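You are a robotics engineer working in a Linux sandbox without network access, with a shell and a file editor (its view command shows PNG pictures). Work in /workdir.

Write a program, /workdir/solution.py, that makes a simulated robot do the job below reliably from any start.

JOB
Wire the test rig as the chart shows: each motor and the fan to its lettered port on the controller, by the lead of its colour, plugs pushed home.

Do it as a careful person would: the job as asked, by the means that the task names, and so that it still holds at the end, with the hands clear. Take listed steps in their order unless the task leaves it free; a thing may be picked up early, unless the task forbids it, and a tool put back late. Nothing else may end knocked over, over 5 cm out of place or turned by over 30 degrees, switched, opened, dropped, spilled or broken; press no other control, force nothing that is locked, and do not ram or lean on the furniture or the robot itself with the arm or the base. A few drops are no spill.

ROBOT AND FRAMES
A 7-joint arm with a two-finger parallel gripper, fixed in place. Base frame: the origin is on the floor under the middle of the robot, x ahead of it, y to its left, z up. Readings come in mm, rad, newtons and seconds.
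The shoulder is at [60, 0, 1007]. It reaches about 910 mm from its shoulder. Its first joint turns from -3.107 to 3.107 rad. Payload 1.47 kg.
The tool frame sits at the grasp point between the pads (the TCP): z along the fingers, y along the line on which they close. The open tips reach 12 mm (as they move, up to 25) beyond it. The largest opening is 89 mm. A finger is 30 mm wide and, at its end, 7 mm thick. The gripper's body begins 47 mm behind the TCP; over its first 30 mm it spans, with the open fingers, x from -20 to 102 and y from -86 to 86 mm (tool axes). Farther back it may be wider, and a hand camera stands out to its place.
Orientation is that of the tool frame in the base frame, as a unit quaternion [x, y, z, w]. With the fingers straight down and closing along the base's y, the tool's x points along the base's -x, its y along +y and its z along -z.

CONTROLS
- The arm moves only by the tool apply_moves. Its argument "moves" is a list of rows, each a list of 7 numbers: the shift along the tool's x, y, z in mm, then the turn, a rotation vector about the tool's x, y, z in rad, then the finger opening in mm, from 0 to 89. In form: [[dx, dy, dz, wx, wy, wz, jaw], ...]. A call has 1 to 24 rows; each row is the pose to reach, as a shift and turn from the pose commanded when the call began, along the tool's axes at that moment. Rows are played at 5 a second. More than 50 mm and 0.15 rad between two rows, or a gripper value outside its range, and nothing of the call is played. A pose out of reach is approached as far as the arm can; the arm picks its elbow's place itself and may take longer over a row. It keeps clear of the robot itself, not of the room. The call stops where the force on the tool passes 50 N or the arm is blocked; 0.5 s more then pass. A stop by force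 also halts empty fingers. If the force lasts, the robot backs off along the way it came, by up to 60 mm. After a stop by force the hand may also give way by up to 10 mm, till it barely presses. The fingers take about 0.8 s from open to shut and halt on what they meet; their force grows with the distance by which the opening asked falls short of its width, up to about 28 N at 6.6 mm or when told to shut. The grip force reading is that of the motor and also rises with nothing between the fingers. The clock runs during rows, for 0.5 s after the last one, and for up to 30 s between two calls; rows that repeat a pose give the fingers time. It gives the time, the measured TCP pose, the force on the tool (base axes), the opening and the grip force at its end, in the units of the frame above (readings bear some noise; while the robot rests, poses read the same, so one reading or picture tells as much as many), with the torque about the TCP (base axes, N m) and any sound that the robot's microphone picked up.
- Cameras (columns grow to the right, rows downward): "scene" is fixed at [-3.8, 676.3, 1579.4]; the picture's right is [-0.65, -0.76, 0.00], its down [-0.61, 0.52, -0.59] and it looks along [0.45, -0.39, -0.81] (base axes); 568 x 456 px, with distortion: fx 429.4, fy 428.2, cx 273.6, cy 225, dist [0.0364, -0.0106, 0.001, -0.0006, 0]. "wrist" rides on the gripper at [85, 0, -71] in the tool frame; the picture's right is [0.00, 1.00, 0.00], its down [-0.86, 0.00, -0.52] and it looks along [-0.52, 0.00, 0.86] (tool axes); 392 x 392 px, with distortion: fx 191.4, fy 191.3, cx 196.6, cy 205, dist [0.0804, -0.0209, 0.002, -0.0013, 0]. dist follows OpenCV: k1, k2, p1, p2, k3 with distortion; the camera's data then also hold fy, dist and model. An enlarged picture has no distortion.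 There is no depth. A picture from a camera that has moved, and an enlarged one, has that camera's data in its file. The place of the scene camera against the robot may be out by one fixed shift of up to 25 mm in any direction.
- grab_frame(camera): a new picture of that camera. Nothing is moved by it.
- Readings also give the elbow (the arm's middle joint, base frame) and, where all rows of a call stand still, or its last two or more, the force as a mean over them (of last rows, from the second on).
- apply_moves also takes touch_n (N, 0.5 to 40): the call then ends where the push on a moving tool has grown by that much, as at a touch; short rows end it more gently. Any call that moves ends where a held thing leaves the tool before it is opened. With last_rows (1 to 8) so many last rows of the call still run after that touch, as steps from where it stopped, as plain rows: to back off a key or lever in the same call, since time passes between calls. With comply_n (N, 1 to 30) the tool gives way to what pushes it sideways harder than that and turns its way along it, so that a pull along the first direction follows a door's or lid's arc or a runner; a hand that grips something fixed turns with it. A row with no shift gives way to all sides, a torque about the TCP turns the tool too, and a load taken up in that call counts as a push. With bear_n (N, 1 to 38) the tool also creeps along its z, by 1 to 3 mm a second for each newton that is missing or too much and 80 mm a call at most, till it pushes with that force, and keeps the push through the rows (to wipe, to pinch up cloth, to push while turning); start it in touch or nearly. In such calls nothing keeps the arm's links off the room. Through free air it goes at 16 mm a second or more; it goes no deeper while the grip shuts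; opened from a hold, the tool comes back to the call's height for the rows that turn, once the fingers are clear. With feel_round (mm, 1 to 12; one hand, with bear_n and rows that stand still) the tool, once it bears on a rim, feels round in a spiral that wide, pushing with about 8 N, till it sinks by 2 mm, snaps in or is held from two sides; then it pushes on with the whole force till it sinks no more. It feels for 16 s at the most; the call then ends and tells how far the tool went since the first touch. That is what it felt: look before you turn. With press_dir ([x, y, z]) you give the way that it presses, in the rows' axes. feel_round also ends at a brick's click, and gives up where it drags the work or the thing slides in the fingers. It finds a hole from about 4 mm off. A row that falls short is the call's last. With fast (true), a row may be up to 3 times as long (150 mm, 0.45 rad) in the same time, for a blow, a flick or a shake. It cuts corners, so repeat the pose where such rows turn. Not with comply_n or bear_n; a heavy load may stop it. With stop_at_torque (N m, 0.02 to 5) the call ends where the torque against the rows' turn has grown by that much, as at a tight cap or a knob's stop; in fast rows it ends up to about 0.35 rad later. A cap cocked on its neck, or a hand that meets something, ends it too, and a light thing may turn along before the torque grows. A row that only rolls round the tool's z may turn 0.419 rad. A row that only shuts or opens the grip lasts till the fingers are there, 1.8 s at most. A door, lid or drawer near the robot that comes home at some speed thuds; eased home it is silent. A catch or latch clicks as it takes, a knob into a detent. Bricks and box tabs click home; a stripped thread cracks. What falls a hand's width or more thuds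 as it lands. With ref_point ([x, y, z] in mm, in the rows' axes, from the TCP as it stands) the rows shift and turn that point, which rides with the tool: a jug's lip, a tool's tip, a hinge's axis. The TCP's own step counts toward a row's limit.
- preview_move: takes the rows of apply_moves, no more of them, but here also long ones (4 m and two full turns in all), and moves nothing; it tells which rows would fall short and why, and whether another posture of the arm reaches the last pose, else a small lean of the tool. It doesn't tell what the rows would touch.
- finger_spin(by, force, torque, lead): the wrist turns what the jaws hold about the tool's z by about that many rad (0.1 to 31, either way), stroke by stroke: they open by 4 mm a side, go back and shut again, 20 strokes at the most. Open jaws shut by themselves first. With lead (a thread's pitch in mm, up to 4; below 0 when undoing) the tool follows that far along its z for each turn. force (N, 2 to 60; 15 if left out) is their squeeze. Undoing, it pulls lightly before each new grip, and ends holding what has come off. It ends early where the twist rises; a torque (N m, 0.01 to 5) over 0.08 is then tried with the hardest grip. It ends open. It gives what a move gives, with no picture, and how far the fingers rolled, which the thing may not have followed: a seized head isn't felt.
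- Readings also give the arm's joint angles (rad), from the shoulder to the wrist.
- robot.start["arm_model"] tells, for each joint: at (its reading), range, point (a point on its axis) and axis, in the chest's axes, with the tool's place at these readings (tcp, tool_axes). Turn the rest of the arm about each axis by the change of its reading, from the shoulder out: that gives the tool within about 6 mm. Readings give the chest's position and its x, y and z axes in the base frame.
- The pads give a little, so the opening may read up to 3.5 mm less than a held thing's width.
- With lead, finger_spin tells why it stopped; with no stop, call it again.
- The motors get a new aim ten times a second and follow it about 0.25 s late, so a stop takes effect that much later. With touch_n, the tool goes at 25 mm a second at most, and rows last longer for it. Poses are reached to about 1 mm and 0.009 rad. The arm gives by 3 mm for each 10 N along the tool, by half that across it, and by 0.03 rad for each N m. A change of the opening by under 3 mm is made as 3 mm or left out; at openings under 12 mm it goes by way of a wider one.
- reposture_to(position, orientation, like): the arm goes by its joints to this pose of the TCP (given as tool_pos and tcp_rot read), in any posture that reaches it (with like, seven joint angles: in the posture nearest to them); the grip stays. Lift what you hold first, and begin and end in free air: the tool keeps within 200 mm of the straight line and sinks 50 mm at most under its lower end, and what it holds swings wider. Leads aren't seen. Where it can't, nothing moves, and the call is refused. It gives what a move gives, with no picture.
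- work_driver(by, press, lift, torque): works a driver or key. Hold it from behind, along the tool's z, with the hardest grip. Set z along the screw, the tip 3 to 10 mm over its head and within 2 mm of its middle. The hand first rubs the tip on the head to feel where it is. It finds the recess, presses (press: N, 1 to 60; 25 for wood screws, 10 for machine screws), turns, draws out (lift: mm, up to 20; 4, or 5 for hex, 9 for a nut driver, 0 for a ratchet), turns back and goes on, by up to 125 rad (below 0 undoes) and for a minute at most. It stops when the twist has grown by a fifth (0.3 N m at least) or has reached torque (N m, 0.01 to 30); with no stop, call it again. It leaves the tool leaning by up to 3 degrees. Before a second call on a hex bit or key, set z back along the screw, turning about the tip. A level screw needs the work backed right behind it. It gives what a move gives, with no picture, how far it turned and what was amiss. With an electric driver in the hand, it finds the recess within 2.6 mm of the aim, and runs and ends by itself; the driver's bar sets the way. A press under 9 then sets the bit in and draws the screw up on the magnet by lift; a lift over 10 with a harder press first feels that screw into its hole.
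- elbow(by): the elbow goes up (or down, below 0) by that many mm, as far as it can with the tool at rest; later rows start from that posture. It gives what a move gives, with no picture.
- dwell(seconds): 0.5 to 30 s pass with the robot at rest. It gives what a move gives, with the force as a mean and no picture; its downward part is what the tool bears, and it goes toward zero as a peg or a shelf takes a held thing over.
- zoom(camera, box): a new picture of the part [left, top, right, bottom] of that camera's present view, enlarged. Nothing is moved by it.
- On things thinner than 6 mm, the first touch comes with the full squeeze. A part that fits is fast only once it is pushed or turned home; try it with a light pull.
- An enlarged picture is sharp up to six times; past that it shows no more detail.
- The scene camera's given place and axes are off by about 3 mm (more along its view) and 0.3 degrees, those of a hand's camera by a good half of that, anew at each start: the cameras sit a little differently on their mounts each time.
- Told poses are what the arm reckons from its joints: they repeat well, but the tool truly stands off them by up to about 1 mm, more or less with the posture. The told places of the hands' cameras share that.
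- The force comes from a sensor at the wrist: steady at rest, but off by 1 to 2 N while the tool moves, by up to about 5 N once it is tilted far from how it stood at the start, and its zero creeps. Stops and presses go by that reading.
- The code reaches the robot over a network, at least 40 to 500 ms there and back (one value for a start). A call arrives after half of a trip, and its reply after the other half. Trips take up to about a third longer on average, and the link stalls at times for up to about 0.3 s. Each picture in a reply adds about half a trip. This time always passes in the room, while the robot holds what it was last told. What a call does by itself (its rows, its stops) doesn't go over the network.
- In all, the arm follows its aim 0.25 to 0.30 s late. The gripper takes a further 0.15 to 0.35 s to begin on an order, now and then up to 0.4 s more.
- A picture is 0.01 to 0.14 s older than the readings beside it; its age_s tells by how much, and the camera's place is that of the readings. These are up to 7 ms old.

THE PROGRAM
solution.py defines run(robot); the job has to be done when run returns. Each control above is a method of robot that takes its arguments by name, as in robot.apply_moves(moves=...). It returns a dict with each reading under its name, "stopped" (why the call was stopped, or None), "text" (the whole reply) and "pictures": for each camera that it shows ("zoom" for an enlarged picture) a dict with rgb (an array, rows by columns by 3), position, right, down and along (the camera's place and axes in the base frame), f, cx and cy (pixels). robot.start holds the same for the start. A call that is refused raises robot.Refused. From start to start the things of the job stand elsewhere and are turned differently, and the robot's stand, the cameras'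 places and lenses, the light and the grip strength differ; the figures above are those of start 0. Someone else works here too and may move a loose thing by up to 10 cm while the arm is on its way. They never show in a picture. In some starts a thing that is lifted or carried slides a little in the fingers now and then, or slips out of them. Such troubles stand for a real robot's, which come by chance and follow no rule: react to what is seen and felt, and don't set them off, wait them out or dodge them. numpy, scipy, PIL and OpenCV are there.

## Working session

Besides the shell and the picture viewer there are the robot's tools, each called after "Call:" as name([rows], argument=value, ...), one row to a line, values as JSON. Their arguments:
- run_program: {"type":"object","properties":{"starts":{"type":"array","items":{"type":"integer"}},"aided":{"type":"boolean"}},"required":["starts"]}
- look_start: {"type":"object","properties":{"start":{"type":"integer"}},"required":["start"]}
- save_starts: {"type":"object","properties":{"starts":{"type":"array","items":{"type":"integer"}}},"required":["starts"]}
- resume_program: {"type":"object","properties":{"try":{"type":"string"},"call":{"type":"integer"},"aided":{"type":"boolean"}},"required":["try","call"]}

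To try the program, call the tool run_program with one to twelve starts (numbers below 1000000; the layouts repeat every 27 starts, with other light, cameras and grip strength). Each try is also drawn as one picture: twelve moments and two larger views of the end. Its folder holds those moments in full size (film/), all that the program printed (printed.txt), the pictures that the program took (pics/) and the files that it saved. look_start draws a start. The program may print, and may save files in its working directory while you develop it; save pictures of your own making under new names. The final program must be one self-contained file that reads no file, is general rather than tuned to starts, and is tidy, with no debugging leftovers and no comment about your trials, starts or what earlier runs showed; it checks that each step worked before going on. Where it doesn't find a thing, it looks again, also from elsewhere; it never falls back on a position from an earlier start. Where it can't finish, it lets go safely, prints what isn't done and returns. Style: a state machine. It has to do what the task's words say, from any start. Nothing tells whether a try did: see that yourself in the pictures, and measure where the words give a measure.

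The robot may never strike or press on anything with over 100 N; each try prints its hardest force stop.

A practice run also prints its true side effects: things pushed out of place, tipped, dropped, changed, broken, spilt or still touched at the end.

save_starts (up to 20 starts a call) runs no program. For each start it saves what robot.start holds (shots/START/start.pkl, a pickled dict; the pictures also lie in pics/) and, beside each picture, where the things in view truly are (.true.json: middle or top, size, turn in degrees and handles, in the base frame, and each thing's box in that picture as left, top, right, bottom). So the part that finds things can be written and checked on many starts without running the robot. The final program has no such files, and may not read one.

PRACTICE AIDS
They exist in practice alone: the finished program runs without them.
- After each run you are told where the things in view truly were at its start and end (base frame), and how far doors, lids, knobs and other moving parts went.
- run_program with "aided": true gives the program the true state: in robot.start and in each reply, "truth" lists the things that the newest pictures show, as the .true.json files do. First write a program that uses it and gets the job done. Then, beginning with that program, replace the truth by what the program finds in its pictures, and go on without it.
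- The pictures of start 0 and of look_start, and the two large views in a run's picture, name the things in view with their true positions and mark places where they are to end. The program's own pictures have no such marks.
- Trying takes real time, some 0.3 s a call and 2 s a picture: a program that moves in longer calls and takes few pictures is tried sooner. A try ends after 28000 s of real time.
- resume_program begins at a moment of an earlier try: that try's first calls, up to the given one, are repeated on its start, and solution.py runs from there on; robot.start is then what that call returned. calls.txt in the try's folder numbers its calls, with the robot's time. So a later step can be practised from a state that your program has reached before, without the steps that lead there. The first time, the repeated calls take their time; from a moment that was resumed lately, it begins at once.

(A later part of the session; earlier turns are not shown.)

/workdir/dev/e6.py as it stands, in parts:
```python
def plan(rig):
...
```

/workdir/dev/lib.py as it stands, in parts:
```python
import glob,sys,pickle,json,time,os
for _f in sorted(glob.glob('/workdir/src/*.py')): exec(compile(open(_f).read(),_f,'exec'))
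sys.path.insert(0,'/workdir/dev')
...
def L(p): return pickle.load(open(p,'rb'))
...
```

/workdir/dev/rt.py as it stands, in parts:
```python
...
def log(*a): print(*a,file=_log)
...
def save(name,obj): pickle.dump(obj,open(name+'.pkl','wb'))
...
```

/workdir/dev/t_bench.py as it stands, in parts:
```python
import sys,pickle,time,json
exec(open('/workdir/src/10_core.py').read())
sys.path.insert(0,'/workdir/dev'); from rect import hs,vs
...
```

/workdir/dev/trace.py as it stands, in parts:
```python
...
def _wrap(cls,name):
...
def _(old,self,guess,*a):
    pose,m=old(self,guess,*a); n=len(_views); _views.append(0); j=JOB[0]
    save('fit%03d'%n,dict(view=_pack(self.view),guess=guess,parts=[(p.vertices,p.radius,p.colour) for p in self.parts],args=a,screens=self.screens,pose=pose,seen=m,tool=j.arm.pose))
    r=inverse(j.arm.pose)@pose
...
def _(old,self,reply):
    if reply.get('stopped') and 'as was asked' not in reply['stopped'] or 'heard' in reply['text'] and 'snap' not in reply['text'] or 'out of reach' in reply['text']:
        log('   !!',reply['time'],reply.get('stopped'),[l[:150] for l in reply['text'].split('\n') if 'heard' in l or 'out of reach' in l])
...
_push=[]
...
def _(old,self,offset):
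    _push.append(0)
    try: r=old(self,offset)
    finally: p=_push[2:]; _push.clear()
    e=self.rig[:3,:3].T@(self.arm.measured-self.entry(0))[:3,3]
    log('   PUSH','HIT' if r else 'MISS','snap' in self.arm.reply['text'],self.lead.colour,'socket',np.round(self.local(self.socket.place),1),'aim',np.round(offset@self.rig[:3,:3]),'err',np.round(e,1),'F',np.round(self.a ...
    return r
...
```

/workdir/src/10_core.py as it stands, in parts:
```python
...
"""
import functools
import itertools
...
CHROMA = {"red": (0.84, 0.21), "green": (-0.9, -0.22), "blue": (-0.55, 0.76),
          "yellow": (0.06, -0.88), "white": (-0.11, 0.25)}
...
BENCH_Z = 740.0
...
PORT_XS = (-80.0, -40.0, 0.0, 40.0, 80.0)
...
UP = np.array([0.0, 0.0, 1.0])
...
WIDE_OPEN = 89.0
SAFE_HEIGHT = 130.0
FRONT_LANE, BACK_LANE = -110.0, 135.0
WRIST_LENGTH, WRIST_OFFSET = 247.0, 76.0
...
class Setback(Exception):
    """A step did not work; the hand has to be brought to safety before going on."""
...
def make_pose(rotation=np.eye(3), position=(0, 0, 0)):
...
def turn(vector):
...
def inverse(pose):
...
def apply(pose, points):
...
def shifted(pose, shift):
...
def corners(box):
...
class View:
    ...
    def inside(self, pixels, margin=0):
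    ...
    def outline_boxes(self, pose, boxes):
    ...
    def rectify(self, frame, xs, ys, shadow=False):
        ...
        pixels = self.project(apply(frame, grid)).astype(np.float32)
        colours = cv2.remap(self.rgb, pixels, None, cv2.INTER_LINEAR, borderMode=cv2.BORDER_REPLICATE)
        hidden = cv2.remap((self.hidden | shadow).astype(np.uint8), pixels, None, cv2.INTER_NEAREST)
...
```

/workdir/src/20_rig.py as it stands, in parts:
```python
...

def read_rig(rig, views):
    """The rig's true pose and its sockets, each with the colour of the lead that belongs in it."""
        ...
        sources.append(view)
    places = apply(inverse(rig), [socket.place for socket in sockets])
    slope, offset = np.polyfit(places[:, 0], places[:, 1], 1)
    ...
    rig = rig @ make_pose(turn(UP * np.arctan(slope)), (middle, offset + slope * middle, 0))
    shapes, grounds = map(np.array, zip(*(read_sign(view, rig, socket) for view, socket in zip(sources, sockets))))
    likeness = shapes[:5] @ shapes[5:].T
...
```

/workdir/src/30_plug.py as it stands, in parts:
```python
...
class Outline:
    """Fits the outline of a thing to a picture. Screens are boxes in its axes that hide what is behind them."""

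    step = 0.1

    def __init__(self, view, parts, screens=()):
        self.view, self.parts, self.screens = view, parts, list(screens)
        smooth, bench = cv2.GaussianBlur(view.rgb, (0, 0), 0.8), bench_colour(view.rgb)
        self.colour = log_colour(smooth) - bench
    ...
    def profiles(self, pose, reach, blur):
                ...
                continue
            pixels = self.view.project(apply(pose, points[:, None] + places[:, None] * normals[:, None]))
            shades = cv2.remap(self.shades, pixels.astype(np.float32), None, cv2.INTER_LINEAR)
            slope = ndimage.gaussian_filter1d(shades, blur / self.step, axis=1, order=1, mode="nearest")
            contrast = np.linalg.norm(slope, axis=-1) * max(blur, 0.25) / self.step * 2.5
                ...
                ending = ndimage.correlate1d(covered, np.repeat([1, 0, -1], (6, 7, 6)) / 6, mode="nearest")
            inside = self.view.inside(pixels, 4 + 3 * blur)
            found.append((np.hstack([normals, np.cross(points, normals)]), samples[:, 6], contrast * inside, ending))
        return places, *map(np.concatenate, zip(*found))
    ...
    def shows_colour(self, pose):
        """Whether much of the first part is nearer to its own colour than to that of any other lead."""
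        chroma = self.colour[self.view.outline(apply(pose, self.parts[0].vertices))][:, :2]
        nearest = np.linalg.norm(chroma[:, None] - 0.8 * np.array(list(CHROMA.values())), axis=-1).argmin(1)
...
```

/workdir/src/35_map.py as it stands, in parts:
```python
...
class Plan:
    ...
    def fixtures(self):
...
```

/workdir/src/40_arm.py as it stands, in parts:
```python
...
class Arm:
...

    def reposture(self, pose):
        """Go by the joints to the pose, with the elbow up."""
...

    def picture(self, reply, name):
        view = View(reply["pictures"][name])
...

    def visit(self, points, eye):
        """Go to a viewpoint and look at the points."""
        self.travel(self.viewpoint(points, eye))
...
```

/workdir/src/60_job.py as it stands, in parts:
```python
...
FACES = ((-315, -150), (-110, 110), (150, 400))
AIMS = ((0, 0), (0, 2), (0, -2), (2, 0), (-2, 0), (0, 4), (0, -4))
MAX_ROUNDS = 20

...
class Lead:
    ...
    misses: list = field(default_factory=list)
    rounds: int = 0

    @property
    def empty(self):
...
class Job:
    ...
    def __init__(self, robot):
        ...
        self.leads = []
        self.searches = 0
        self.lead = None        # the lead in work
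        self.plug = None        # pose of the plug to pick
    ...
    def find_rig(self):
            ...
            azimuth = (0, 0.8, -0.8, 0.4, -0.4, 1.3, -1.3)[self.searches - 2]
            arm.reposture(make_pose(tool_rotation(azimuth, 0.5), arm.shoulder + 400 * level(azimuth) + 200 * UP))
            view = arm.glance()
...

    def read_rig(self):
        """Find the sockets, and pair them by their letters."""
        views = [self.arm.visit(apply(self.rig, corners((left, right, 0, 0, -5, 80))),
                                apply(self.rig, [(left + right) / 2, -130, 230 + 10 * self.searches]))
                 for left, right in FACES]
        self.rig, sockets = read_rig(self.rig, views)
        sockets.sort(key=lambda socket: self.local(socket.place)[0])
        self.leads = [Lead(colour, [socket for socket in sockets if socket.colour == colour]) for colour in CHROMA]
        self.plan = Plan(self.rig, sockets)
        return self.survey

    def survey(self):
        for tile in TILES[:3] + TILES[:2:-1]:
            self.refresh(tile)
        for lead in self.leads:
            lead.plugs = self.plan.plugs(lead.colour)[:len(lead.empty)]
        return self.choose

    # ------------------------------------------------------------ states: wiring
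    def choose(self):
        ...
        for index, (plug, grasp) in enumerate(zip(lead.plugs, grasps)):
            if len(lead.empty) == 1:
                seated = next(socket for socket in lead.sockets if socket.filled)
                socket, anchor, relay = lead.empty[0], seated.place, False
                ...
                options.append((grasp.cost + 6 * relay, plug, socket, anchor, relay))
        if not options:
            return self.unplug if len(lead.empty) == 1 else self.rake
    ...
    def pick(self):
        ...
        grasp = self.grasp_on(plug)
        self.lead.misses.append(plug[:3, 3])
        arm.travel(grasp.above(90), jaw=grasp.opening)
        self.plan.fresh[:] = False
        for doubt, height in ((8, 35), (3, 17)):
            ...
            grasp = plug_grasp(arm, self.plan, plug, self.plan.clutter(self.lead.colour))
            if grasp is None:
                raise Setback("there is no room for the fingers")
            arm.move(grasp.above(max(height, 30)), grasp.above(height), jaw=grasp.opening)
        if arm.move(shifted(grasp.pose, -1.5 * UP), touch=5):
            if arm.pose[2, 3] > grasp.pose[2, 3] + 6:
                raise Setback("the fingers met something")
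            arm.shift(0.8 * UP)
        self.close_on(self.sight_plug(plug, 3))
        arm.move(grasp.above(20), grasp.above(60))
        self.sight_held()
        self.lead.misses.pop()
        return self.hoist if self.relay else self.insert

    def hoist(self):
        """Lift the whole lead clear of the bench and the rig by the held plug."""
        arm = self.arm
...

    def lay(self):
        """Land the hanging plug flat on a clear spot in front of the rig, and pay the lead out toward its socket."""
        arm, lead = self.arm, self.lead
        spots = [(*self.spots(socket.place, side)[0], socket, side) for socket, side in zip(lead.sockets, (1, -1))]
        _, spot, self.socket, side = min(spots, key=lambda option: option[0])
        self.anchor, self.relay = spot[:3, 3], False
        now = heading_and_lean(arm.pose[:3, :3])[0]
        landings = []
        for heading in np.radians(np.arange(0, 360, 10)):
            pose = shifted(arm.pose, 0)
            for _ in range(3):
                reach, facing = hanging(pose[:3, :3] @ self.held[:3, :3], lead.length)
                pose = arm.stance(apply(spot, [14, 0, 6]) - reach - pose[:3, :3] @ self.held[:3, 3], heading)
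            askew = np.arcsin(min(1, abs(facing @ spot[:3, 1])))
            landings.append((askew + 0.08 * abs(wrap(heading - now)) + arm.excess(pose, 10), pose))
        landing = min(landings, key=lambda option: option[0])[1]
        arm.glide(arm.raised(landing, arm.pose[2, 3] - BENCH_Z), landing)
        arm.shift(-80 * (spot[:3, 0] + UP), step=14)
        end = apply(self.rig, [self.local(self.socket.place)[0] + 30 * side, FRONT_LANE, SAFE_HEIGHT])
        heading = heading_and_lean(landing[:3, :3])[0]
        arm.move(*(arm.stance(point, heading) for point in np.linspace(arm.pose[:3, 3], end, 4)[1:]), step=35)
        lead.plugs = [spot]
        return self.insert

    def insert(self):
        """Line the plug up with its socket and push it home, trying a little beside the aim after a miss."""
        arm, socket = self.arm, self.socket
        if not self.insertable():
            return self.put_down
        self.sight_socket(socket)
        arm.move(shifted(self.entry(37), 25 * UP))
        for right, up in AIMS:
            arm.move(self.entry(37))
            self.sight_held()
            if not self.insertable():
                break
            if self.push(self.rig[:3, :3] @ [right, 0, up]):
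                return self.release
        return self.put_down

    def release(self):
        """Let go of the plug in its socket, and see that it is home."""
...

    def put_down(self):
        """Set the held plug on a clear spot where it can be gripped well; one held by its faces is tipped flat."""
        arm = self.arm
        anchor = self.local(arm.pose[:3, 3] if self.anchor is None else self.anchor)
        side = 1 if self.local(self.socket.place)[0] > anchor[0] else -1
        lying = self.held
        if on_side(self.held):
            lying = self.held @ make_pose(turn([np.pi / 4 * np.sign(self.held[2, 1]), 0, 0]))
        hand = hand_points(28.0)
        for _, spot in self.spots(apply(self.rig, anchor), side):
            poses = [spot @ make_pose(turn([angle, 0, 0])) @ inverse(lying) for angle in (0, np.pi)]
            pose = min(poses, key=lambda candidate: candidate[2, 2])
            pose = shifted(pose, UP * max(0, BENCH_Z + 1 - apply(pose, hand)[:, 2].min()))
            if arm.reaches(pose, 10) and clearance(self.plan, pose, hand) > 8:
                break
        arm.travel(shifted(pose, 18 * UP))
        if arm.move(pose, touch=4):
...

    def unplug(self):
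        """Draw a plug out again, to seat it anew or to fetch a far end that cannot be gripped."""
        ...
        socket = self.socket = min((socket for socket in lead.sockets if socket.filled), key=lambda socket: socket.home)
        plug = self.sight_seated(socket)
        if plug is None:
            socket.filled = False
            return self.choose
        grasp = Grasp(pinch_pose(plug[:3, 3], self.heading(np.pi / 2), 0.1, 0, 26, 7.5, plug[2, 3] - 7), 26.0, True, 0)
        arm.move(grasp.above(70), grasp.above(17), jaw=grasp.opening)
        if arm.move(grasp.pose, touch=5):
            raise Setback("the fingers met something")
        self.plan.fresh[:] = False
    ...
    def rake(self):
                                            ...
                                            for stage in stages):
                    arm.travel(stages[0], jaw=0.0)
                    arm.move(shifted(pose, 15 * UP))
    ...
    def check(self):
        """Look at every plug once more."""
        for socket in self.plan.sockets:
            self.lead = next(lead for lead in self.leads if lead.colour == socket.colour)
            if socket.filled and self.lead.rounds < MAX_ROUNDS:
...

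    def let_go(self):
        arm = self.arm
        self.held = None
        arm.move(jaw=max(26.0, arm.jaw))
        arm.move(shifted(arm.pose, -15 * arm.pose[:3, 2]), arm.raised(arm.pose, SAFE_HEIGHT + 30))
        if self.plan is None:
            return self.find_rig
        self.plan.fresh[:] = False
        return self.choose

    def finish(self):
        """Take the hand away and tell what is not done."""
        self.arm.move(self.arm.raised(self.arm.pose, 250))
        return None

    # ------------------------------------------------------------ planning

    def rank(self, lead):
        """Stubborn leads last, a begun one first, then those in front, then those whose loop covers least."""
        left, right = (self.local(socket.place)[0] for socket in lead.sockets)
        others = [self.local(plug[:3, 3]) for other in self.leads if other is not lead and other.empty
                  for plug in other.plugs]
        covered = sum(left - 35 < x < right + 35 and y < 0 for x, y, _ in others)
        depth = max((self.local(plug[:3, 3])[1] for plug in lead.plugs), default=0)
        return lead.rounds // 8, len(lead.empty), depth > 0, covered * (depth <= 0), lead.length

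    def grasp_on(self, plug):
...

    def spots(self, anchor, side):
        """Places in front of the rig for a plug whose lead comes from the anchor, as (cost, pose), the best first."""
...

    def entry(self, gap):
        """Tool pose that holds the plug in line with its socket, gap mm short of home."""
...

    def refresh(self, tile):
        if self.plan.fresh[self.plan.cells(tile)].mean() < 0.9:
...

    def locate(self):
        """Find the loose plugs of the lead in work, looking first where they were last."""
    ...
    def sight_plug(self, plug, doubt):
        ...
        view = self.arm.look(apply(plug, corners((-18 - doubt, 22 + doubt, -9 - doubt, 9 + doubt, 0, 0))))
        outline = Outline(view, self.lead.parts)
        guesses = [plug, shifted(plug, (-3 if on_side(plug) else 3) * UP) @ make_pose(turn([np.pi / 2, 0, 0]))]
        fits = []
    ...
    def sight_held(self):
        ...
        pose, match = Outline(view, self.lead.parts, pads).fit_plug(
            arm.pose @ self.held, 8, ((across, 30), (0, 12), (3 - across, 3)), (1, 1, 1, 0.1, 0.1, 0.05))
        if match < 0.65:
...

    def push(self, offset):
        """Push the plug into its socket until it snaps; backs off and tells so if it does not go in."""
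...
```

View /workdir/v/a.png

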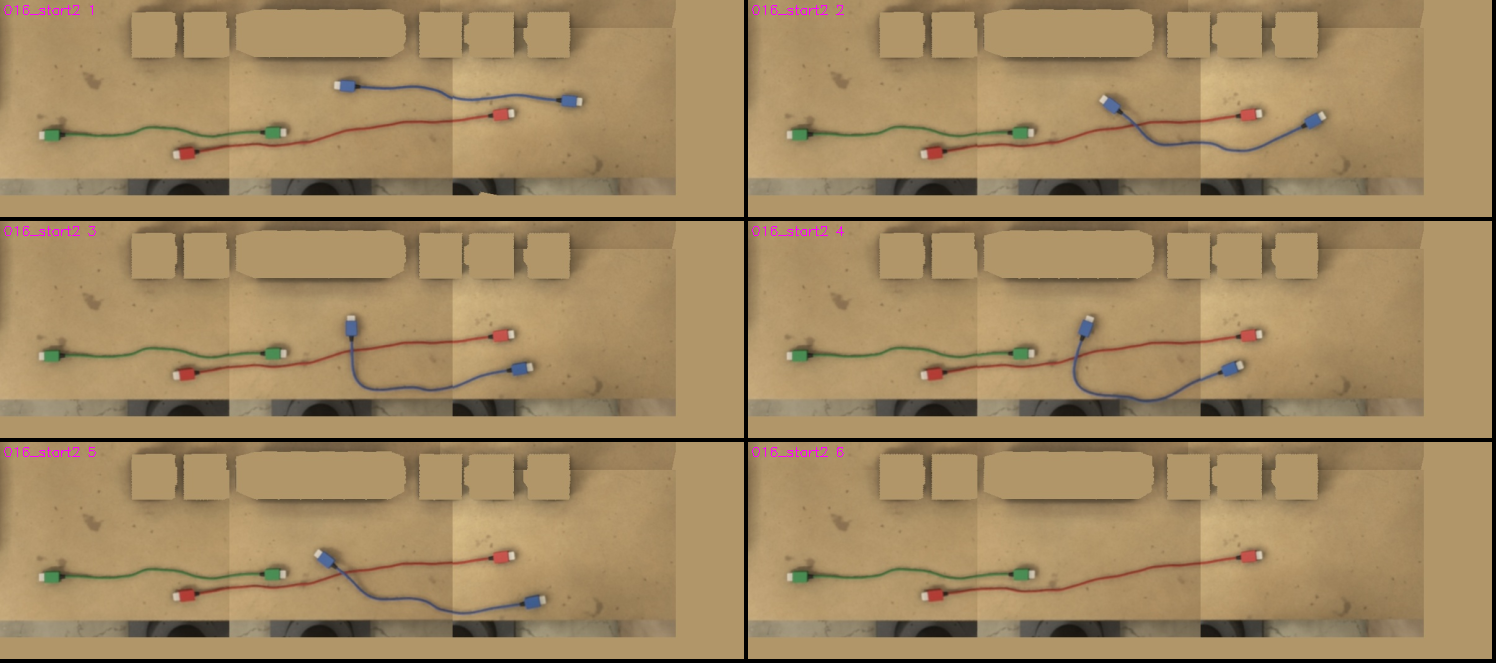

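```bash
cd /workdir; python3 - <<'E'
import re
def sub(f,a,b,cnt=1):
    s=open(f).read(); assert s.count(a)>=1,(f,a); open(f,'w').write(s.replace(a,b) if cnt==0 else s.replace(a,b,cnt))
def between(f,a,b,new):
    s=open(f).read(); i=s.index(a); j=s.index(b,i) if b else len(s); open(f,'w').write(s[:i]+new+s[j:])
C,R,P,A,J='src/10_core.py','src/20_rig.py','src/30_plug.py','src/40_arm.py','src/60_job.py'
sub(C,"import functools","import contextlib\nimport functools")
sub(C,"SAFE_HEIGHT = 130.0\nFRONT_LANE, BACK_LANE = -110.0, 135.0","SAFE_HEIGHT, SWING_HEIGHT = 130.0, 240.0\nFRONT_LANE, BACK_LANE = -100.0, 135.0")
# rig alignment
between(R,"    places = apply(inverse(rig), [socket.place for socket in sockets])","    shapes, grounds","    rig = aligned(rig, sockets)\n")
sub(R,"def read_rig(rig, views):",'''def aligned(rig, sockets):
    """The rig's pose, set right by the places of its sockets."""
    xs, ys, _ = apply(inverse(rig), [socket.place for socket in sockets]).T
    slope, offset = np.polyfit(xs, ys, 1)
    shifts = xs[[socket.on_controller for socket in sockets]] - PORT_XS
    if abs(ys - slope * xs - offset).max() > 5 or np.ptp(shifts) > 4:
        raise Setback("the sockets are not in a row")
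    return rig @ make_pose(turn(UP * np.arctan(slope)), (shifts.mean(), offset + slope * shifts.mean(), 0))


def read_rig(rig, views):''')
# outline cover
sub(P,'''    """Fits the outline of a thing to a picture. Screens are boxes in its axes that hide what is behind them."""''','''    """Fits the outline of a thing to a picture.

    Screens are boxes in the thing's axes that hide what is behind them; masked pixels are left out."""''')
sub(P,'''    def __init__(self, view, parts, screens=()):
        self.view, self.parts, self.screens = view, parts, list(screens)
''','''    def __init__(self, view, parts, screens=(), mask=False):
        self.view, self.parts, self.screens = view, parts, list(screens)
        self.mask = np.zeros(view.shape, np.uint8) | mask
''')
sub(P,'''            inside = self.view.inside(pixels, 4 + 3 * blur)
            found.append((np.hstack([normals, np.cross(points, normals)]), samples[:, 6], contrast * inside, ending))''','''            masked = cv2.remap(self.mask, pixels, None, cv2.INTER_NEAREST) > 0
            weights = samples[:, 6] * np.where(masked[:, len(places) // 2], 0.1, 1)
            contrast *= self.view.inside(pixels, 4 + 3 * blur) & ~masked
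            found.append((np.hstack([normals, np.cross(points, normals)]), weights, contrast, ending))''')
sub(P,"places[:, None] * normals[:, None]))\n","places[:, None] * normals[:, None]))\n            pixels = pixels.astype(np.float32)\n")
sub(P,"pixels.astype(np.float32), None","pixels, None",0)
sub(P,"chroma = self.colour[self.view.outline(apply(pose, self.parts[0].vertices))][:, :2]","chroma = self.colour[self.view.outline(apply(pose, self.parts[0].vertices)) & (self.mask == 0)][:, :2]")
# arm
between(A,"    def reposture(self, pose):","    def picture(",'''    def rise(self, height):
        """Go up to a height over the bench, or as far as the arm will go."""
        if self.pose[2, 3] < BENCH_Z + height - 5:
            with contextlib.suppress(Setback):
                self.move(self.raised(self.pose, height))

    def swing(self, pose):
        """Take the empty hand to a high pose by the joints, which brings them back from near their stops."""
        self.rise(SWING_HEIGHT)
        like = [self.azimuth(pose[:3, 3]), 0.0, 0.0, 1.8, 0.0, 1.3, float(self.strain(pose)[1])]
        try:
            self.note(self.robot.reposture_to(
                position=pose[:3, 3].tolist(), like=like,
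                orientation=Rotation.from_matrix(pose[:3, :3]).as_quat().tolist()))
        except self.robot.Refused:
            self.travel(pose)
        self.pose = self.measured
        if self.reply["stopped"]:
            raise Setback(self.reply["stopped"])

    def feel_in(self, direction):
        """Press along the direction, feeling round for a hole."""
        self.note(self.robot.apply_moves(moves=[[0.0] * 6 + [self.jaw]] * 4, bear_n=24, feel_round=4,
                                         press_dir=(direction @ self.pose[:3, :3]).tolist()))
        self.pose = self.measured

''')
between(A,"\n    def visit(self, points, eye):",None,"")
# job
sub(J,"AIMS = ((0, 0), (0, 2), (0, -2), (2, 0), (-2, 0), (0, 4), (0, -4))\nMAX_ROUNDS = 20","MAX_ROUNDS, MAX_SETBACKS = 20, 60")
sub(J,"    rounds: int = 0\n","    rounds: int = 0\n    tips: int = 0\n")
sub(J,"        self.searches = 0\n","        self.searches = self.setbacks = 0\n")
sub(J,"arm.reposture(","arm.swing(",0)
between(J,"    def read_rig(self):","    def survey(self):",'''    def read_rig(self):
        """Find the sockets, pair them by their letters, and fix the place of each from close by."""
        arm, views = self.arm, []
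        for left, right in FACES:
            points = apply(self.rig, corners((left, right, 0, 0, -5, 80)))
            arm.travel(arm.viewpoint(points, apply(self.rig, [(left + right) / 2, -130, 230 + 10 * self.searches])))
            views.append(arm.look(points))
        self.rig, sockets = read_rig(self.rig, views)
        sockets.sort(key=lambda socket: self.local(socket.place)[0])
        self.go_home()
        for socket in sockets:
            self.sight_socket(socket)
        self.rig = aligned(self.rig, sockets)
        self.leads = [Lead(colour, [socket for socket in sockets if socket.colour == colour]) for colour in CHROMA]
        self.plan = Plan(self.rig, sockets)
        return self.survey

''')
between(J,"            if len(lead.empty) == 1:\n                seated","        if not options:",'''            if grasp is None:
                continue
            if len(lead.empty) == 1:
                seated = next(socket for socket in lead.sockets if socket.filled)
                options.append((grasp.cost, plug, lead.empty[0], seated.place, False))
            elif len(lead.plugs) == 1:
                options.append((grasp.cost, plug, lead.sockets[0], None, True))
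            else:
                anchor, other = lead.plugs[1 - index][:3, 3], grasps[1 - index]
                near, far = self.local([plug[:3, 3], anchor])
                socket = lead.sockets[int(near[0] > far[0])]
                slack = lead.length - np.sign(near[0] - far[0]) * (self.local(socket.place)[0] - far[0])
                relay = max(near[1], far[1]) > 0 or slack > 220 or (slack > 0 and (other is None or other.cost > 6))
                options.append((grasp.cost + (6 if relay else max(slack - 100, 0) / 30), plug, socket, anchor, relay))
''')
sub(J,'''        self.lead.misses.append(plug[:3, 3])
        arm.travel''','''        self.lead.misses.append(plug[:3, 3])
        self.go_home()
        arm.travel''')
sub(J,'''                raise Setback("there is no room for the fingers")
''','''                raise Setback("there is no room for the fingers")
            if on_side(plug) and self.lead.tips > 1 and len(self.lead.empty) == 1:
                return self.unplug
''')
between(J,"    def lay(self):","    def release(self):",'''    def lay(self):
        """Land the hanging plug on a clear spot, flat and with the lead untwisted, and pay the lead out."""
        arm, lead = self.arm, self.lead
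        spots = [(*self.spots(socket.place, side)[0], socket, side) for socket, side in zip(lead.sockets, (1, -1))]
        _, spot, self.socket, side = min(spots, key=lambda option: option[0])
        self.anchor, self.relay = spot[:3, 3], False
        landings = []
        for heading in np.radians(np.arange(0, 360, 10)):
            pose = arm.pose
            for _ in range(3):
                reach, facing = hanging(pose[:3, :3] @ self.held[:3, :3], lead.length)
                pose = arm.stance(apply(spot, [14, 0, 6]) - reach - pose[:3, :3] @ self.held[:3, 3], heading)
            flat = facing @ spot[:3, 0]
            flat = abs(flat) if on_side(self.held) else -flat * np.sign(self.held[2, 2])
            landings.append((arm.excess(pose, 10) - flat, pose))
        landing = min(landings, key=lambda option: option[0])[1]
        arm.glide(arm.raised(landing, arm.pose[2, 3] - BENCH_Z), landing)
        arm.shift(-80 * (spot[:3, 0] + UP), step=14)
        end = apply(self.rig, [self.local(self.socket.place)[0] + 30 * side, FRONT_LANE, SAFE_HEIGHT])
        heading = heading_and_lean(landing[:3, :3])[0]
        arm.move(*(arm.stance(point, heading) for point in np.linspace(arm.pose[:3, 3], end, 4)[1:]), step=35)
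        lead.plugs, lead.tips = [spot], 0
        return self.insert

    def insert(self):
        """Line the plug up with its socket and push it home, aiming a little higher or lower after a miss."""
        go = self.arm.travel
        for aim in (0.5, 2.5, -1.5):
            if not self.insertable():
                break
            go(shifted(self.entry(40), 30 * UP))
            go = self.arm.move
            self.sight_held()
            if self.insertable() and self.push(aim):
                return self.release
        return self.put_down

''')
between(J,"    def put_down(self):","    def unplug(self):",'''    def put_down(self):
        """Set the held plug on a clear spot where it can be gripped well."""
        arm, lead = self.arm, self.lead
        spot, pose = self.resting_place()
        lead.tips += on_side(self.held)
        arm.travel(shifted(pose, 18 * UP))
        if arm.move(pose, touch=4):
            arm.shift(1.5 * UP)
        arm.move(jaw=28.0)
        self.held = None
        lead.plugs.append(spot)
        arm.shift(-30 * pose[:3, 2], step=15)
        arm.move(arm.stance(arm.raised(arm.pose, SAFE_HEIGHT)[:3, 3], heading_and_lean(pose[:3, :3])[0]))
        return self.choose

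''')
sub(J,'''        plug = self.sight_seated(socket)
        if plug is None:
            socket.filled = False''','''        self.go_home()
        plug = self.sight_seated(socket)
        if plug is None:
            socket.filled = socket.home = False''')
sub(J,'''        socket.filled = False
        arm.shift(-37 * self.rig[:3, 1], step=3)
        self.sight_held()
        self.relay = socket.home
        self.anchor = next((other.place for other in lead.sockets if other.filled), lead.plugs[0][:3, 3] if lead.plugs else None)
''','''        self.relay, socket.filled, socket.home = socket.home, False, False
        ends = [other.place for other in lead.sockets if other.filled] + [other[:3, 3] for other in lead.plugs]
        self.anchor = ends[0] if ends else None
        arm.shift(-18 * self.rig[:3, 1], step=3)
        arm.shift(30 * UP - 22 * self.rig[:3, 1])
        self.sight_held()
''')
sub(J,'''                    arm.travel(stages[0], jaw=0.0)''','''                    self.go_home()
                    arm.travel(stages[0], jaw=0.0)''')
sub(J,'''        """Look at every plug once more."""
''','''        """Look at every plug once more."""
        self.go_home()
''')
between(J,"    def let_go(self):","    # ------------------------------------------------------------ planning",'''    def let_go(self):
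        """Lower what the fingers may still hold, open them, and go up."""
        arm = self.arm
        with contextlib.suppress(Setback):
            if self.held is not None and arm.width > 8:
                arm.shift(UP * (BENCH_Z + 28 - arm.pose[2, 3]), touch=4)
        self.held = None
        with contextlib.suppress(Setback):
            arm.move(jaw=max(26.0, arm.jaw))
            arm.shift(-15 * arm.pose[:3, 2])
        arm.rise(SAFE_HEIGHT)
        if self.setbacks > MAX_SETBACKS:
            return self.finish
        if self.plan is None:
            return self.find_rig
        self.plan.fresh[:] = False
        return self.choose

    def finish(self):
        """Take the hand away and tell what is not done."""
        self.arm.rise(SWING_HEIGHT)
        undone = [f"the {lead.colour} lead" for lead in self.leads if not all(socket.home for socket in lead.sockets)]
        if undone or not self.leads:
            print("Not done:", ", ".join(undone) or "the rig was not found")

''')
between(J,"    def spots(self, anchor, side):","    def entry(self, gap):",'''    def spots(self, anchor, side, loose=False):
        """Places in front of the rig for a plug whose lead comes from the anchor, as (cost, pose), the best first.

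        A lead that is loose at the anchor is drawn straight, so that it cannot slide off the bench."""
        places = np.array(list(itertools.product(range(-440, 431, 10), range(-130, -69, 10), [6])))
        slack = self.lead.length - side * (places[:, 0] - self.local(anchor)[0])
        costs = np.maximum(slack / 20, -slack / 100) if loose else np.maximum((slack - 110) / 60, (110 - slack) / 8)
        room = self.plan.sample(self.plan.room(self.lead.colour), places)
        costs += abs(places[:, 1] - FRONT_LANE) / 25 + np.maximum(55 - room, 0) / 6
        heading = self.heading(0 if side > 0 else np.pi)
        spots = [(costs[index], make_pose(turn(UP * heading), apply(self.rig, places[index])))
                 for index in np.argsort(costs)]
        return [(cost, spot) for cost, spot in spots
                if self.arm.reaches(make_pose(tool_rotation(heading, 0.12), spot[:3, 3] + 22 * UP), 15)]

    def resting_place(self):
        """Where to put the held plug, and the tool pose for it.

        A plug that is held by its faces is tipped over, each time the other way."""
        arm, lead, hand = self.arm, self.lead, hand_points(28.0)
        side = -1 if self.socket is lead.sockets[0] else 1
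        spots = self.spots(arm.pose[:3, 3] if self.anchor is None else self.anchor, side, len(lead.empty) == 2)
        tip = 0.82 * side * (-1) ** lead.tips
        for roll, (_, spot) in itertools.product((tip, -tip, 0) if on_side(self.held) else (0,), spots):
            poses = (spot @ make_pose(turn([angle, 0, 0])) @ inverse(self.held) for angle in np.arange(4) * np.pi / 2)
            upright = inverse(spot) @ min(poses, key=lambda candidate: candidate[2, 2])
            pose = spot @ make_pose(turn([roll, 0, 0]), 3 * on_side(self.held) * UP) @ upright
            pose = shifted(pose, UP * max(0, BENCH_Z + 1 - apply(pose, hand)[:, 2].min()))
            if arm.reaches(pose, 10) and clearance(self.plan, pose, hand) > 8:
                return spot, pose
        raise Setback("there is no place to put the plug")

''')
between(J,"    def refresh(self, tile):","    def locate(self):",'''    def go_home(self):
        """Bring the empty hand over the front of the bench, with the elbow up."""
        place = apply(self.rig, [self.local(self.arm.shoulder)[0], FRONT_LANE + 30, SWING_HEIGHT])
        self.arm.swing(self.arm.stance(place, self.heading(np.pi / 2)))

    def refresh(self, tile):
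        """Paint a tile of the plan anew, unless nothing was touched since it was last seen."""
        if self.plan.fresh[self.plan.cells(tile)].mean() < 0.9:
            points = apply(self.rig, corners((*tile, 0, 0)))
            self.arm.swing(self.arm.viewpoint(points, apply(self.rig, [np.mean(tile[:2]), 0.6 * np.mean(tile[2:]), 400])))
            self.plan.paint(self.arm.look(points), tile)

''')
sub(J,'''        outline = Outline(view, self.lead.parts)
''','''        mask = view.outline_boxes(self.rig, np.add(self.plan.fixtures(), (-1, 1, -1, 1, 0, 1)))
        body = view.outline(apply(plug, self.lead.parts[0].vertices))
        if np.sum(body & mask) > 0.5 * np.sum(body):
            return plug
        outline = Outline(view, self.lead.parts, mask=mask)
''')
sub(J,"((across, 30), (0, 12), (3 - across, 3))","((across, 51), (0, 12), (3 - across, 3))")
between(J,"    def push(self, offset):",None,'''    def push(self, aim):
        """Feel the plug into its socket and push until it snaps; backs off and tells so if it does not go in."""
        arm, into = self.arm, self.rig[:3, 1]
        arm.move(shifted(self.entry(13), aim * UP), step=15)
        idle = arm.force
        arm.feel_in(into)
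        for _ in range(8):
            short = (self.entry(0) - arm.measured)[:3, 3] @ into
            if "snap" in arm.reply["text"]:
                return True
            if short > 6 or (idle - arm.force) @ into > 30:
                break
            arm.shift(2.5 * into)
        if short < 1:
            return True
        arm.move(shifted(arm.measured, (short - 15) * into), step=4)
        return False


def run(robot):
    job = Job(robot)
    state = job.find_rig
    while state:
        try:
            state = state()
        except (Setback, robot.Refused):
            job.setbacks += 1
            state = job.let_go if state in (job.recover, job.put_down) else job.recover
''')
T='dev/trace.py'
sub(T,"'aim',np.round(offset@self.rig[:3,:3])","'aim',offset")
sub(T,"    try: r=old(self,offset)\n    finally: p=_push[2:]; _push.clear()","    t0=self.arm.reply['time']\n    try: r=old(self,offset)\n    finally: p=_push[2:]+['t%.0f'%(self.arm.reply['time']-t0)]; _push.clear()")
sub(T,"if reply.get('stopped') and 'as was asked' not in reply['stopped'] or","if reply.get('stopped') and 'as was asked' not in reply['stopped'] and 'it sank' not in reply['stopped'] or")
sub(T,"save('fit%03d'%n,dict(","save('fit%03d'%n,dict(mask=np.packbits(self.mask),")
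open(T,'a').write('''
@_wrap(Arm,'travel')
def _(old,self,*a,**k):
    import sys
    if sys._getframe(2).f_code.co_name=='swing': log('   !! reposture refused')
    return old(self,*a,**k)
MAX_SETBACKS=14
''')
E
dev/build.sh dev/rt.py dev/trace.py; grep -n "visit\|reposture(" src/*.py; sed -n 1,25p dev/t_grasp.py
```

```text
exec(open('/workdir/dev/lib.py').read())
R=L('dev/rigs.pkl'); TR={}
class Rb: pass
for i in range(27):
    r=Rb(); r.start=L(f'shots/{i}/start.pkl'); a=Arm(r); v=View(r.start['pictures']['scene'])
    T=[t for t in json.load(open(f'shots/{i}/pics/000_scene.true.json'))['things'] if 'plug' in t['name']]
    sh=[]
    for t in T:
        if 'box' not in t: continue
        b=t['box']; uv=np.array([b[0]+b[2],b[1]+b[3]])/2-.5
        f=optimize.least_squares(lambda d:v.project(np.add(t['centre'],[*d,0]))-uv,[0,0]); sh.append(f.x)
    sh=np.array([*np.median(sh,0),0]); v.pose[:3,3]-=sh; rig=shifted(R[i],-sh); TR[i]=rig
    P=Plan(rig,[]); P.paint(v,(-560,680,-260,380)); P.known[:]=True; P.colour[P.ys<175]=0; P.colour[:,(P.xs>330)|(P.xs<-330)]=0; P.bulk=P.find_bulk(); P.heights=P.find_heights()
    s=''
    for t in T:
        p=make_pose(turn(UP*np.radians(t['yaw']+90)),t['centre']); g=plug_grasp(a,P,p,np.zeros(P.known.shape)); l=apply(inverse(rig),p[:3,3])
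        rr=np.linalg.norm((p[:3,3]-a.shoulder)[:2])
        if g is None: d='NONE'
        else:
            h,lean=heading_and_lean(g.pose[:3,:3]); d='%s%d,%d'%('F' if g.firm else 't',np.degrees(lean@level(h)),np.degrees(lean@level(h+np.pi/2)))
        if t['name'][0] in 'yw' or not(g and g.firm): s+=' %s(%d,%d r%d)%s'%(t['name'][0],l[0],l[1],rr,d)
    print(i,'d0=%d l0=%d'%((rig[:3,3]-a.shoulder)@rig[:3,1],(rig[:3,3]-a.shoulder)@rig[:3,0]),s)
pickle.dump(TR,open('dev/rigs_true.pkl','wb'))
```

```bash
cd /workdir; cat > dev/t_face.py <<'E'
exec(open('/workdir/dev/lib.py').read())
TR=L('dev/rigs_true.pkl')
class Rb: pass
for i in range(27):
    r=Rb(); r.start=L(f'shots/{i}/start.pkl'); j=Job(r); j.rig=TR[i]; a=j.arm
    st=[]
    for x in range(-305,396,10):
        rotation = tool_rotation(j.heading(np.pi / 2), np.radians(22))
        eye=apply(j.rig,[x,-80,190]); st.append(a.strain(make_pose(rotation,eye-rotation@a.mount[:3,3]))[0])
    home=a.stance(apply(j.rig,[j.local(a.shoulder)[0],-70,240]),j.heading(np.pi/2))
    vp=[a.strain(a.viewpoint(apply(j.rig, corners((*t, 0, 0))),apply(j.rig, [np.mean(t[:2]), 0.6 * np.mean(t[2:]), 400])))[0] for t in TILES]
    print(i,np.round(j.local(a.shoulder)[:2]),'face %d..%d'%(min(st),max(st)),'home %d'%a.strain(home)[0],np.round(vp))
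E
python3 dev/t_face.py
```

```text
0 [ -96. -527.] face 233..503 home 439 [587. 607. 603. 588. 498. 562.]
1 [ -99. -526.] face 231..504 home 439 [620. 541. 452. 615. 516. 526.]
2 [   6. -477.] face 184..390 home 397 [519. 389. 491. 574. 596. 620.]
3 [ -87. -529.] face 235..497 home 441 [616. 541. 459. 612. 518. 533.]
4 [ -46. -559.] face 264..480 home 467 [599. 451. 538. 613. 533. 590.]
5 [ -45. -478.] face 185..435 home 398 [526. 557. 481. 573. 465. 541.]
6 [-135. -426.] face 134..494 home 355 [579. 379. 401. 606. 543. 456.]
7 [-177. -459.] face 166..544 home 382 [613. 570. 409. 605. 459. 470.]
8 [-100. -526.] face 231..506 home 438 [611. 542. 451. 617. 516. 526.]
9 [ -98. -477.] face 181..480 home 397 [580. 503. 601. 616. 474. 504.]
10 [ -89. -558.] face 263..514 home 467 [613. 566. 478. 606. 542. 556.]
11 [ -92. -527.] face 233..499 home 440 [617. 540. 456. 613. 516. 530.]
12 [ -97. -557.] face 263..521 home 466 [606. 438. 500. 610. 524. 572.]
13 [ -46. -476.] face 182..433 home 396 [559. 394. 614. 621. 467. 510.]
14 [ -34. -510.] face 216..443 home 425 [562. 416. 467. 619. 490. 541.]
15 [ -47. -477.] face 183..435 home 396 [561. 395. 614. 601. 469. 511.]
16 [-188. -409.] face 116..538 home 343 [565. 537. 377. 581. 423. 585.]
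17 [-125. -428.] face 135..486 home 357 [573. 358. 519. 601. 541. 473.]
18 [-138. -557.] face 263..554 home 466 [614. 520. 488. 585. 532. 561.]
19 [-103. -558.] face 264..525 home 466 [621. 567. 489. 614. 544. 552.]
20 [ -84. -529.] face 234..493 home 441 [613. 541. 501. 620. 516. 533.]
21 [ -46. -477.] face 182..435 home 397 [560. 394. 616. 600. 468. 510.]
22 [ -46. -527.] face 232..461 home 439 [579. 428. 516. 609. 510. 550.]
23 [ -41. -477.] face 184..430 home 397 [557. 394. 617. 620. 468. 514.]
24 [ -88. -529.] face 234..498 home 441 [617. 542. 457. 612. 517. 532.]
25 [ -41. -556.] face 261..474 home 465 [594. 449. 538. 618. 529. 576.]
26 [-194. -456.] face 163..559 home 379 [596. 563. 403. 615. 462. 621.]
```

```bash
cd /workdir; cat > dev/ed.py <<'E'
C,R,P,M,A,G,J=['/workdir/src/'+f for f in('10_core.py','20_rig.py','30_plug.py','35_map.py','40_arm.py','50_grasp.py','60_job.py')]
T='/workdir/dev/trace.py'
def sub(f,a,b,cnt=1):
    s=open(f).read(); assert s.count(a)>=1,(f,a); open(f,'w').write(s.replace(a,b) if cnt==0 else s.replace(a,b,cnt))
def between(f,a,b,new):
    s=open(f).read(); i=s.index(a); j=s.index(b,i) if b else len(s); open(f,'w').write(s[:i]+new+s[j:])
E
python3 - <<'E'
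exec(open('/workdir/dev/ed.py').read())
between(J,"    def face(self, socket, side):","    def sight_socket(",'''    def face(self, socket, side):
        """Look down at a socket from the front, side mm to its right; more steeply if it is near the robot."""
        arm = self.arm
        for pitch, back, height in ((22, 80, 150), (17, 70, 160), (14, 70, 180), (12, 70, 210)):
            rotation = tool_rotation(self.heading(np.pi / 2), np.radians(pitch))
            eye = socket.place + self.rig[:3, :3] @ [side, -back, height]
            pose = make_pose(rotation, eye - rotation @ arm.mount[:3, 3])
            if arm.reaches(pose, 20):
                break
        near = abs(self.local(arm.pose[:3, 3]) - self.local(pose[:3, 3]))[1:].max() < 15
        (arm.move if near else arm.travel)(pose)
        return arm.look(socket.place + corners((-20, 20, -34, 12, 0, 0)) @ self.rig[:3, :3].T)

''')
E
dev/build.sh dev/rt.py dev/trace.py
```

```text
(no output)
```

Call:
run_program(starts=[0,10,16,25])

```text
start 0: the program ran to its end; ended at 631 s after 380 calls; force stops 0; side effects: none; picture: runs/017_start0/film.png
truly, at the start (base frame, mm): red lead middle [351.0, 368.0, 742.0]; red plug middle [162.0, 541.0, 746.0], turned 47.0 degrees; red plug middle [540.0, 194.0, 746.0], turned -133.0 degrees; green lead middle [346.0, 426.0, 743.0]; green plug middle [230.0, 563.0, 746.0], turned 40.0 degrees; green plug middle [461.0, 290.0, 746.0], turned -140.0 degrees; blue lead middle [517.0, 125.0, 743.0]; blue plug middle [388.0, 249.0, 746.0], turned 46.0 degrees; blue plug middle [646.0, 1.0, 746.0], turned -134.0 degrees; yellow lead middle [597.0, 372.0, 743.0]; yellow plug middle [406.0, 542.0, 746.0], turned 48.0 degrees; yellow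 plug middle [790.0, 202.0, 746.0], turned -130.0 degrees; white lead middle [547.0, 472.0, 742.0]; white plug middle [356.0, 680.0, 746.0], turned 42.0 degrees; white plug middle [737.0, 264.0, 746.0], turned -136.0 degrees
truly, at the end (base frame, mm): red lead middle [329.0, 311.0, 756.0]; red plug middle [518.0, 271.0, 781.0], turned -46.0 degrees; red plug middle [295.0, 493.0, 781.0], turned -45.0 degrees; green lead middle [332.0, 327.0, 761.0]; green plug middle [433.0, 355.0, 781.0], turned -44.0 degrees; green plug middle [355.0, 433.0, 781.0], turned -46.0 degrees; blue lead middle [523.0, 135.0, 763.0]; blue plug middle [546.0, 242.0, 781.0], turned -46.0 degrees; blue plug middle [624.0, 164.0, 781.0], turned -44.0 degrees; yellow lead middle [496.0, 143.0, 757.0]; yellow plug middle [462.0, 327.0, 781.0], turned -44.0 degrees; yellow plug middle [684.0, 104.0, 781.0], turned -46.0 degrees; white lead middle [540.0, 90.0, 755.0]; white plug middle [749.0, 41.0, 780.0], turned -45.0 degrees; white plug middle [490.0, 299.0, 781.0], turned -45.0 degrees

start 10: the program ran to its end; ended at 857 s after 417 calls; force stops 0; side effects: none; picture: runs/017_start10/film.png
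truly, at the start (base frame, mm): red lead middle [564.0, -81.0, 742.0]; red plug middle [567.0, 174.0, 746.0], turned 2.0 degrees; red plug middle [567.0, -337.0, 746.0], turned 180.0 degrees; green lead middle [550.0, 139.0, 744.0]; green plug middle [494.0, 309.0, 746.0], turned 15.0 degrees; green plug middle [606.0, -30.0, 746.0], turned -164.0 degrees; blue lead middle [524.0, -341.0, 743.0]; blue plug middle [508.0, -163.0, 746.0], turned 5.0 degrees; blue plug middle [541.0, -519.0, 746.0], turned -175.0 degrees; yellow lead middle [738.0, -38.0, 743.0]; yellow plug middle [756.0, 218.0, 746.0], turned -4.0 degrees; yellow plug middle [720.0, -294.0, 746.0], turned 176.0 degrees; white lead middle [777.0, -164.0, 742.0]; white plug middle [777.0, 118.0, 746.0], turned 0.0 degrees; white plug middle [776.0, -446.0, 746.0], turned 180.0 degrees
truly, at the end (base frame, mm): red lead middle [521.0, 6.0, 754.0]; red plug middle [608.0, 190.0, 780.0], turned -89.0 degrees; green lead middle [516.0, 48.0, 762.0]; green plug middle [608.0, -5.0, 781.0], turned -90.0 degrees; green plug middle [608.0, 105.0, 781.0], turned -90.0 degrees; blue lead middle [519.0, -206.0, 761.0]; blue plug middle [608.0, -164.0, 780.0], turned -92.0 degrees; blue plug middle [608.0, -275.0, 781.0], turned -90.0 degrees; yellow lead middle [503.0, -194.0, 755.0]; yellow plug middle [607.0, -45.0, 781.0], turned -89.0 degrees; yellow plug middle [608.0, -359.0, 781.0], turned -91.0 degrees; white lead middle [501.0, -259.0, 754.0]; white plug middle [608.0, -85.0, 780.0], turned -90.0 degrees; white plug middle [608.0, -450.0, 781.0], turned -90.0 degrees

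start 16: the program ran to its end; ended at 1919 s after 1095 calls; force stops 0; side effects: wi red lead a on the floor; wi red lead b on the floor; wi green lead a on the floor; wi green lead b on the floor; picture: runs/017_start16/film.png
truly, at the start (base frame, mm): red lead middle [430.0, -90.0, 742.0]; red plug middle [453.0, 165.0, 746.0], turned -5.0 degrees; red plug middle [406.0, -346.0, 746.0], turned 175.0 degrees; green lead middle [410.0, 73.0, 743.0]; green plug middle [413.0, 252.0, 746.0], turned -1.0 degrees; green plug middle [406.0, -106.0, 746.0], turned 179.0 degrees; blue lead middle [321.0, -349.0, 743.0]; blue plug middle [343.0, -171.0, 746.0], turned -7.0 degrees; blue plug middle [300.0, -527.0, 746.0], turned 173.0 degrees; yellow lead middle [580.0, -183.0, 743.0]; yellow plug middle [597.0, 73.0, 746.0], turned -4.0 degrees; yellow plug middle [563.0, -439.0, 746.0], turned 176.0 degrees; white lead middle [657.0, -251.0, 742.0]; white plug middle [639.0, 30.0, 746.0], turned 4.0 degrees; white plug middle [675.0, -532.0, 746.0], turned -176.0 degrees
truly, at the end (base frame, mm): blue lead middle [364.0, -308.0, 778.0]; blue plug middle [457.0, -266.0, 780.0], turned -88.0 degrees; blue plug middle [458.0, -375.0, 780.0], turned -90.0 degrees; yellow lead middle [349.0, -312.0, 757.0]; yellow plug middle [457.0, -146.0, 779.0], turned -88.0 degrees; yellow plug middle [458.0, -460.0, 780.0], turned -91.0 degrees; white lead middle [330.0, -372.0, 750.0]; white plug middle [384.0, -157.0, 749.0], turned -8.0 degrees; white plug middle [458.0, -550.0, 781.0], turned -90.0 degrees
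Not done: the red lead, the white lead

start 25: the program ran to its end; ended at 611 s after 394 calls; force stops 0; side effects: none; picture: runs/017_start25/film.png
truly, at the start (base frame, mm): red lead middle [493.0, -62.0, 743.0]; red plug middle [475.0, 194.0, 746.0], turned 2.0 degrees; red plug middle [519.0, -317.0, 750.0], turned -172.0 degrees; green lead middle [529.0, 237.0, 744.0]; green plug middle [595.0, 403.0, 746.0], turned -20.0 degrees; green plug middle [449.0, 78.0, 747.0], turned 151.0 degrees; blue lead middle [525.0, -333.0, 743.0]; blue plug middle [468.0, -163.0, 746.0], turned 18.0 degrees; blue plug middle [579.0, -504.0, 746.0], turned -162.0 degrees; yellow lead middle [768.0, 4.0, 743.0]; yellow plug middle [800.0, 258.0, 746.0], turned -7.0 degrees; yellow plug middle [736.0, -251.0, 746.0], turned 173.0 degrees; white lead middle [827.0, -37.0, 742.0]; white plug middle [872.0, 242.0, 746.0], turned -9.0 degrees; white plug middle [782.0, -315.0, 746.0], turned 171.0 degrees
truly, at the end (base frame, mm): red lead middle [504.0, 72.0, 755.0]; red plug middle [608.0, 240.0, 780.0], turned -89.0 degrees; red plug middle [608.0, -75.0, 780.0], turned -90.0 degrees; green lead middle [518.0, 100.0, 761.0]; green plug middle [608.0, 155.0, 780.0], turned -90.0 degrees; green plug middle [608.0, 45.0, 780.0], turned -90.0 degrees; blue lead middle [529.0, -136.0, 763.0]; blue plug middle [608.0, -114.0, 780.0], turned -91.0 degrees; blue plug middle [608.0, -224.0, 780.0], turned -91.0 degrees; yellow lead middle [502.0, -161.0, 756.0]; yellow plug middle [608.0, -310.0, 781.0], turned -90.0 degrees; yellow plug middle [608.0, 5.0, 781.0], turned -90.0 degrees; white lead middle [494.0, -217.0, 757.0]; white plug middle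 [609.0, -400.0, 780.0], turned -90.0 degrees; white plug middle [608.0, -35.0, 781.0], turned -90.0 degrees
```

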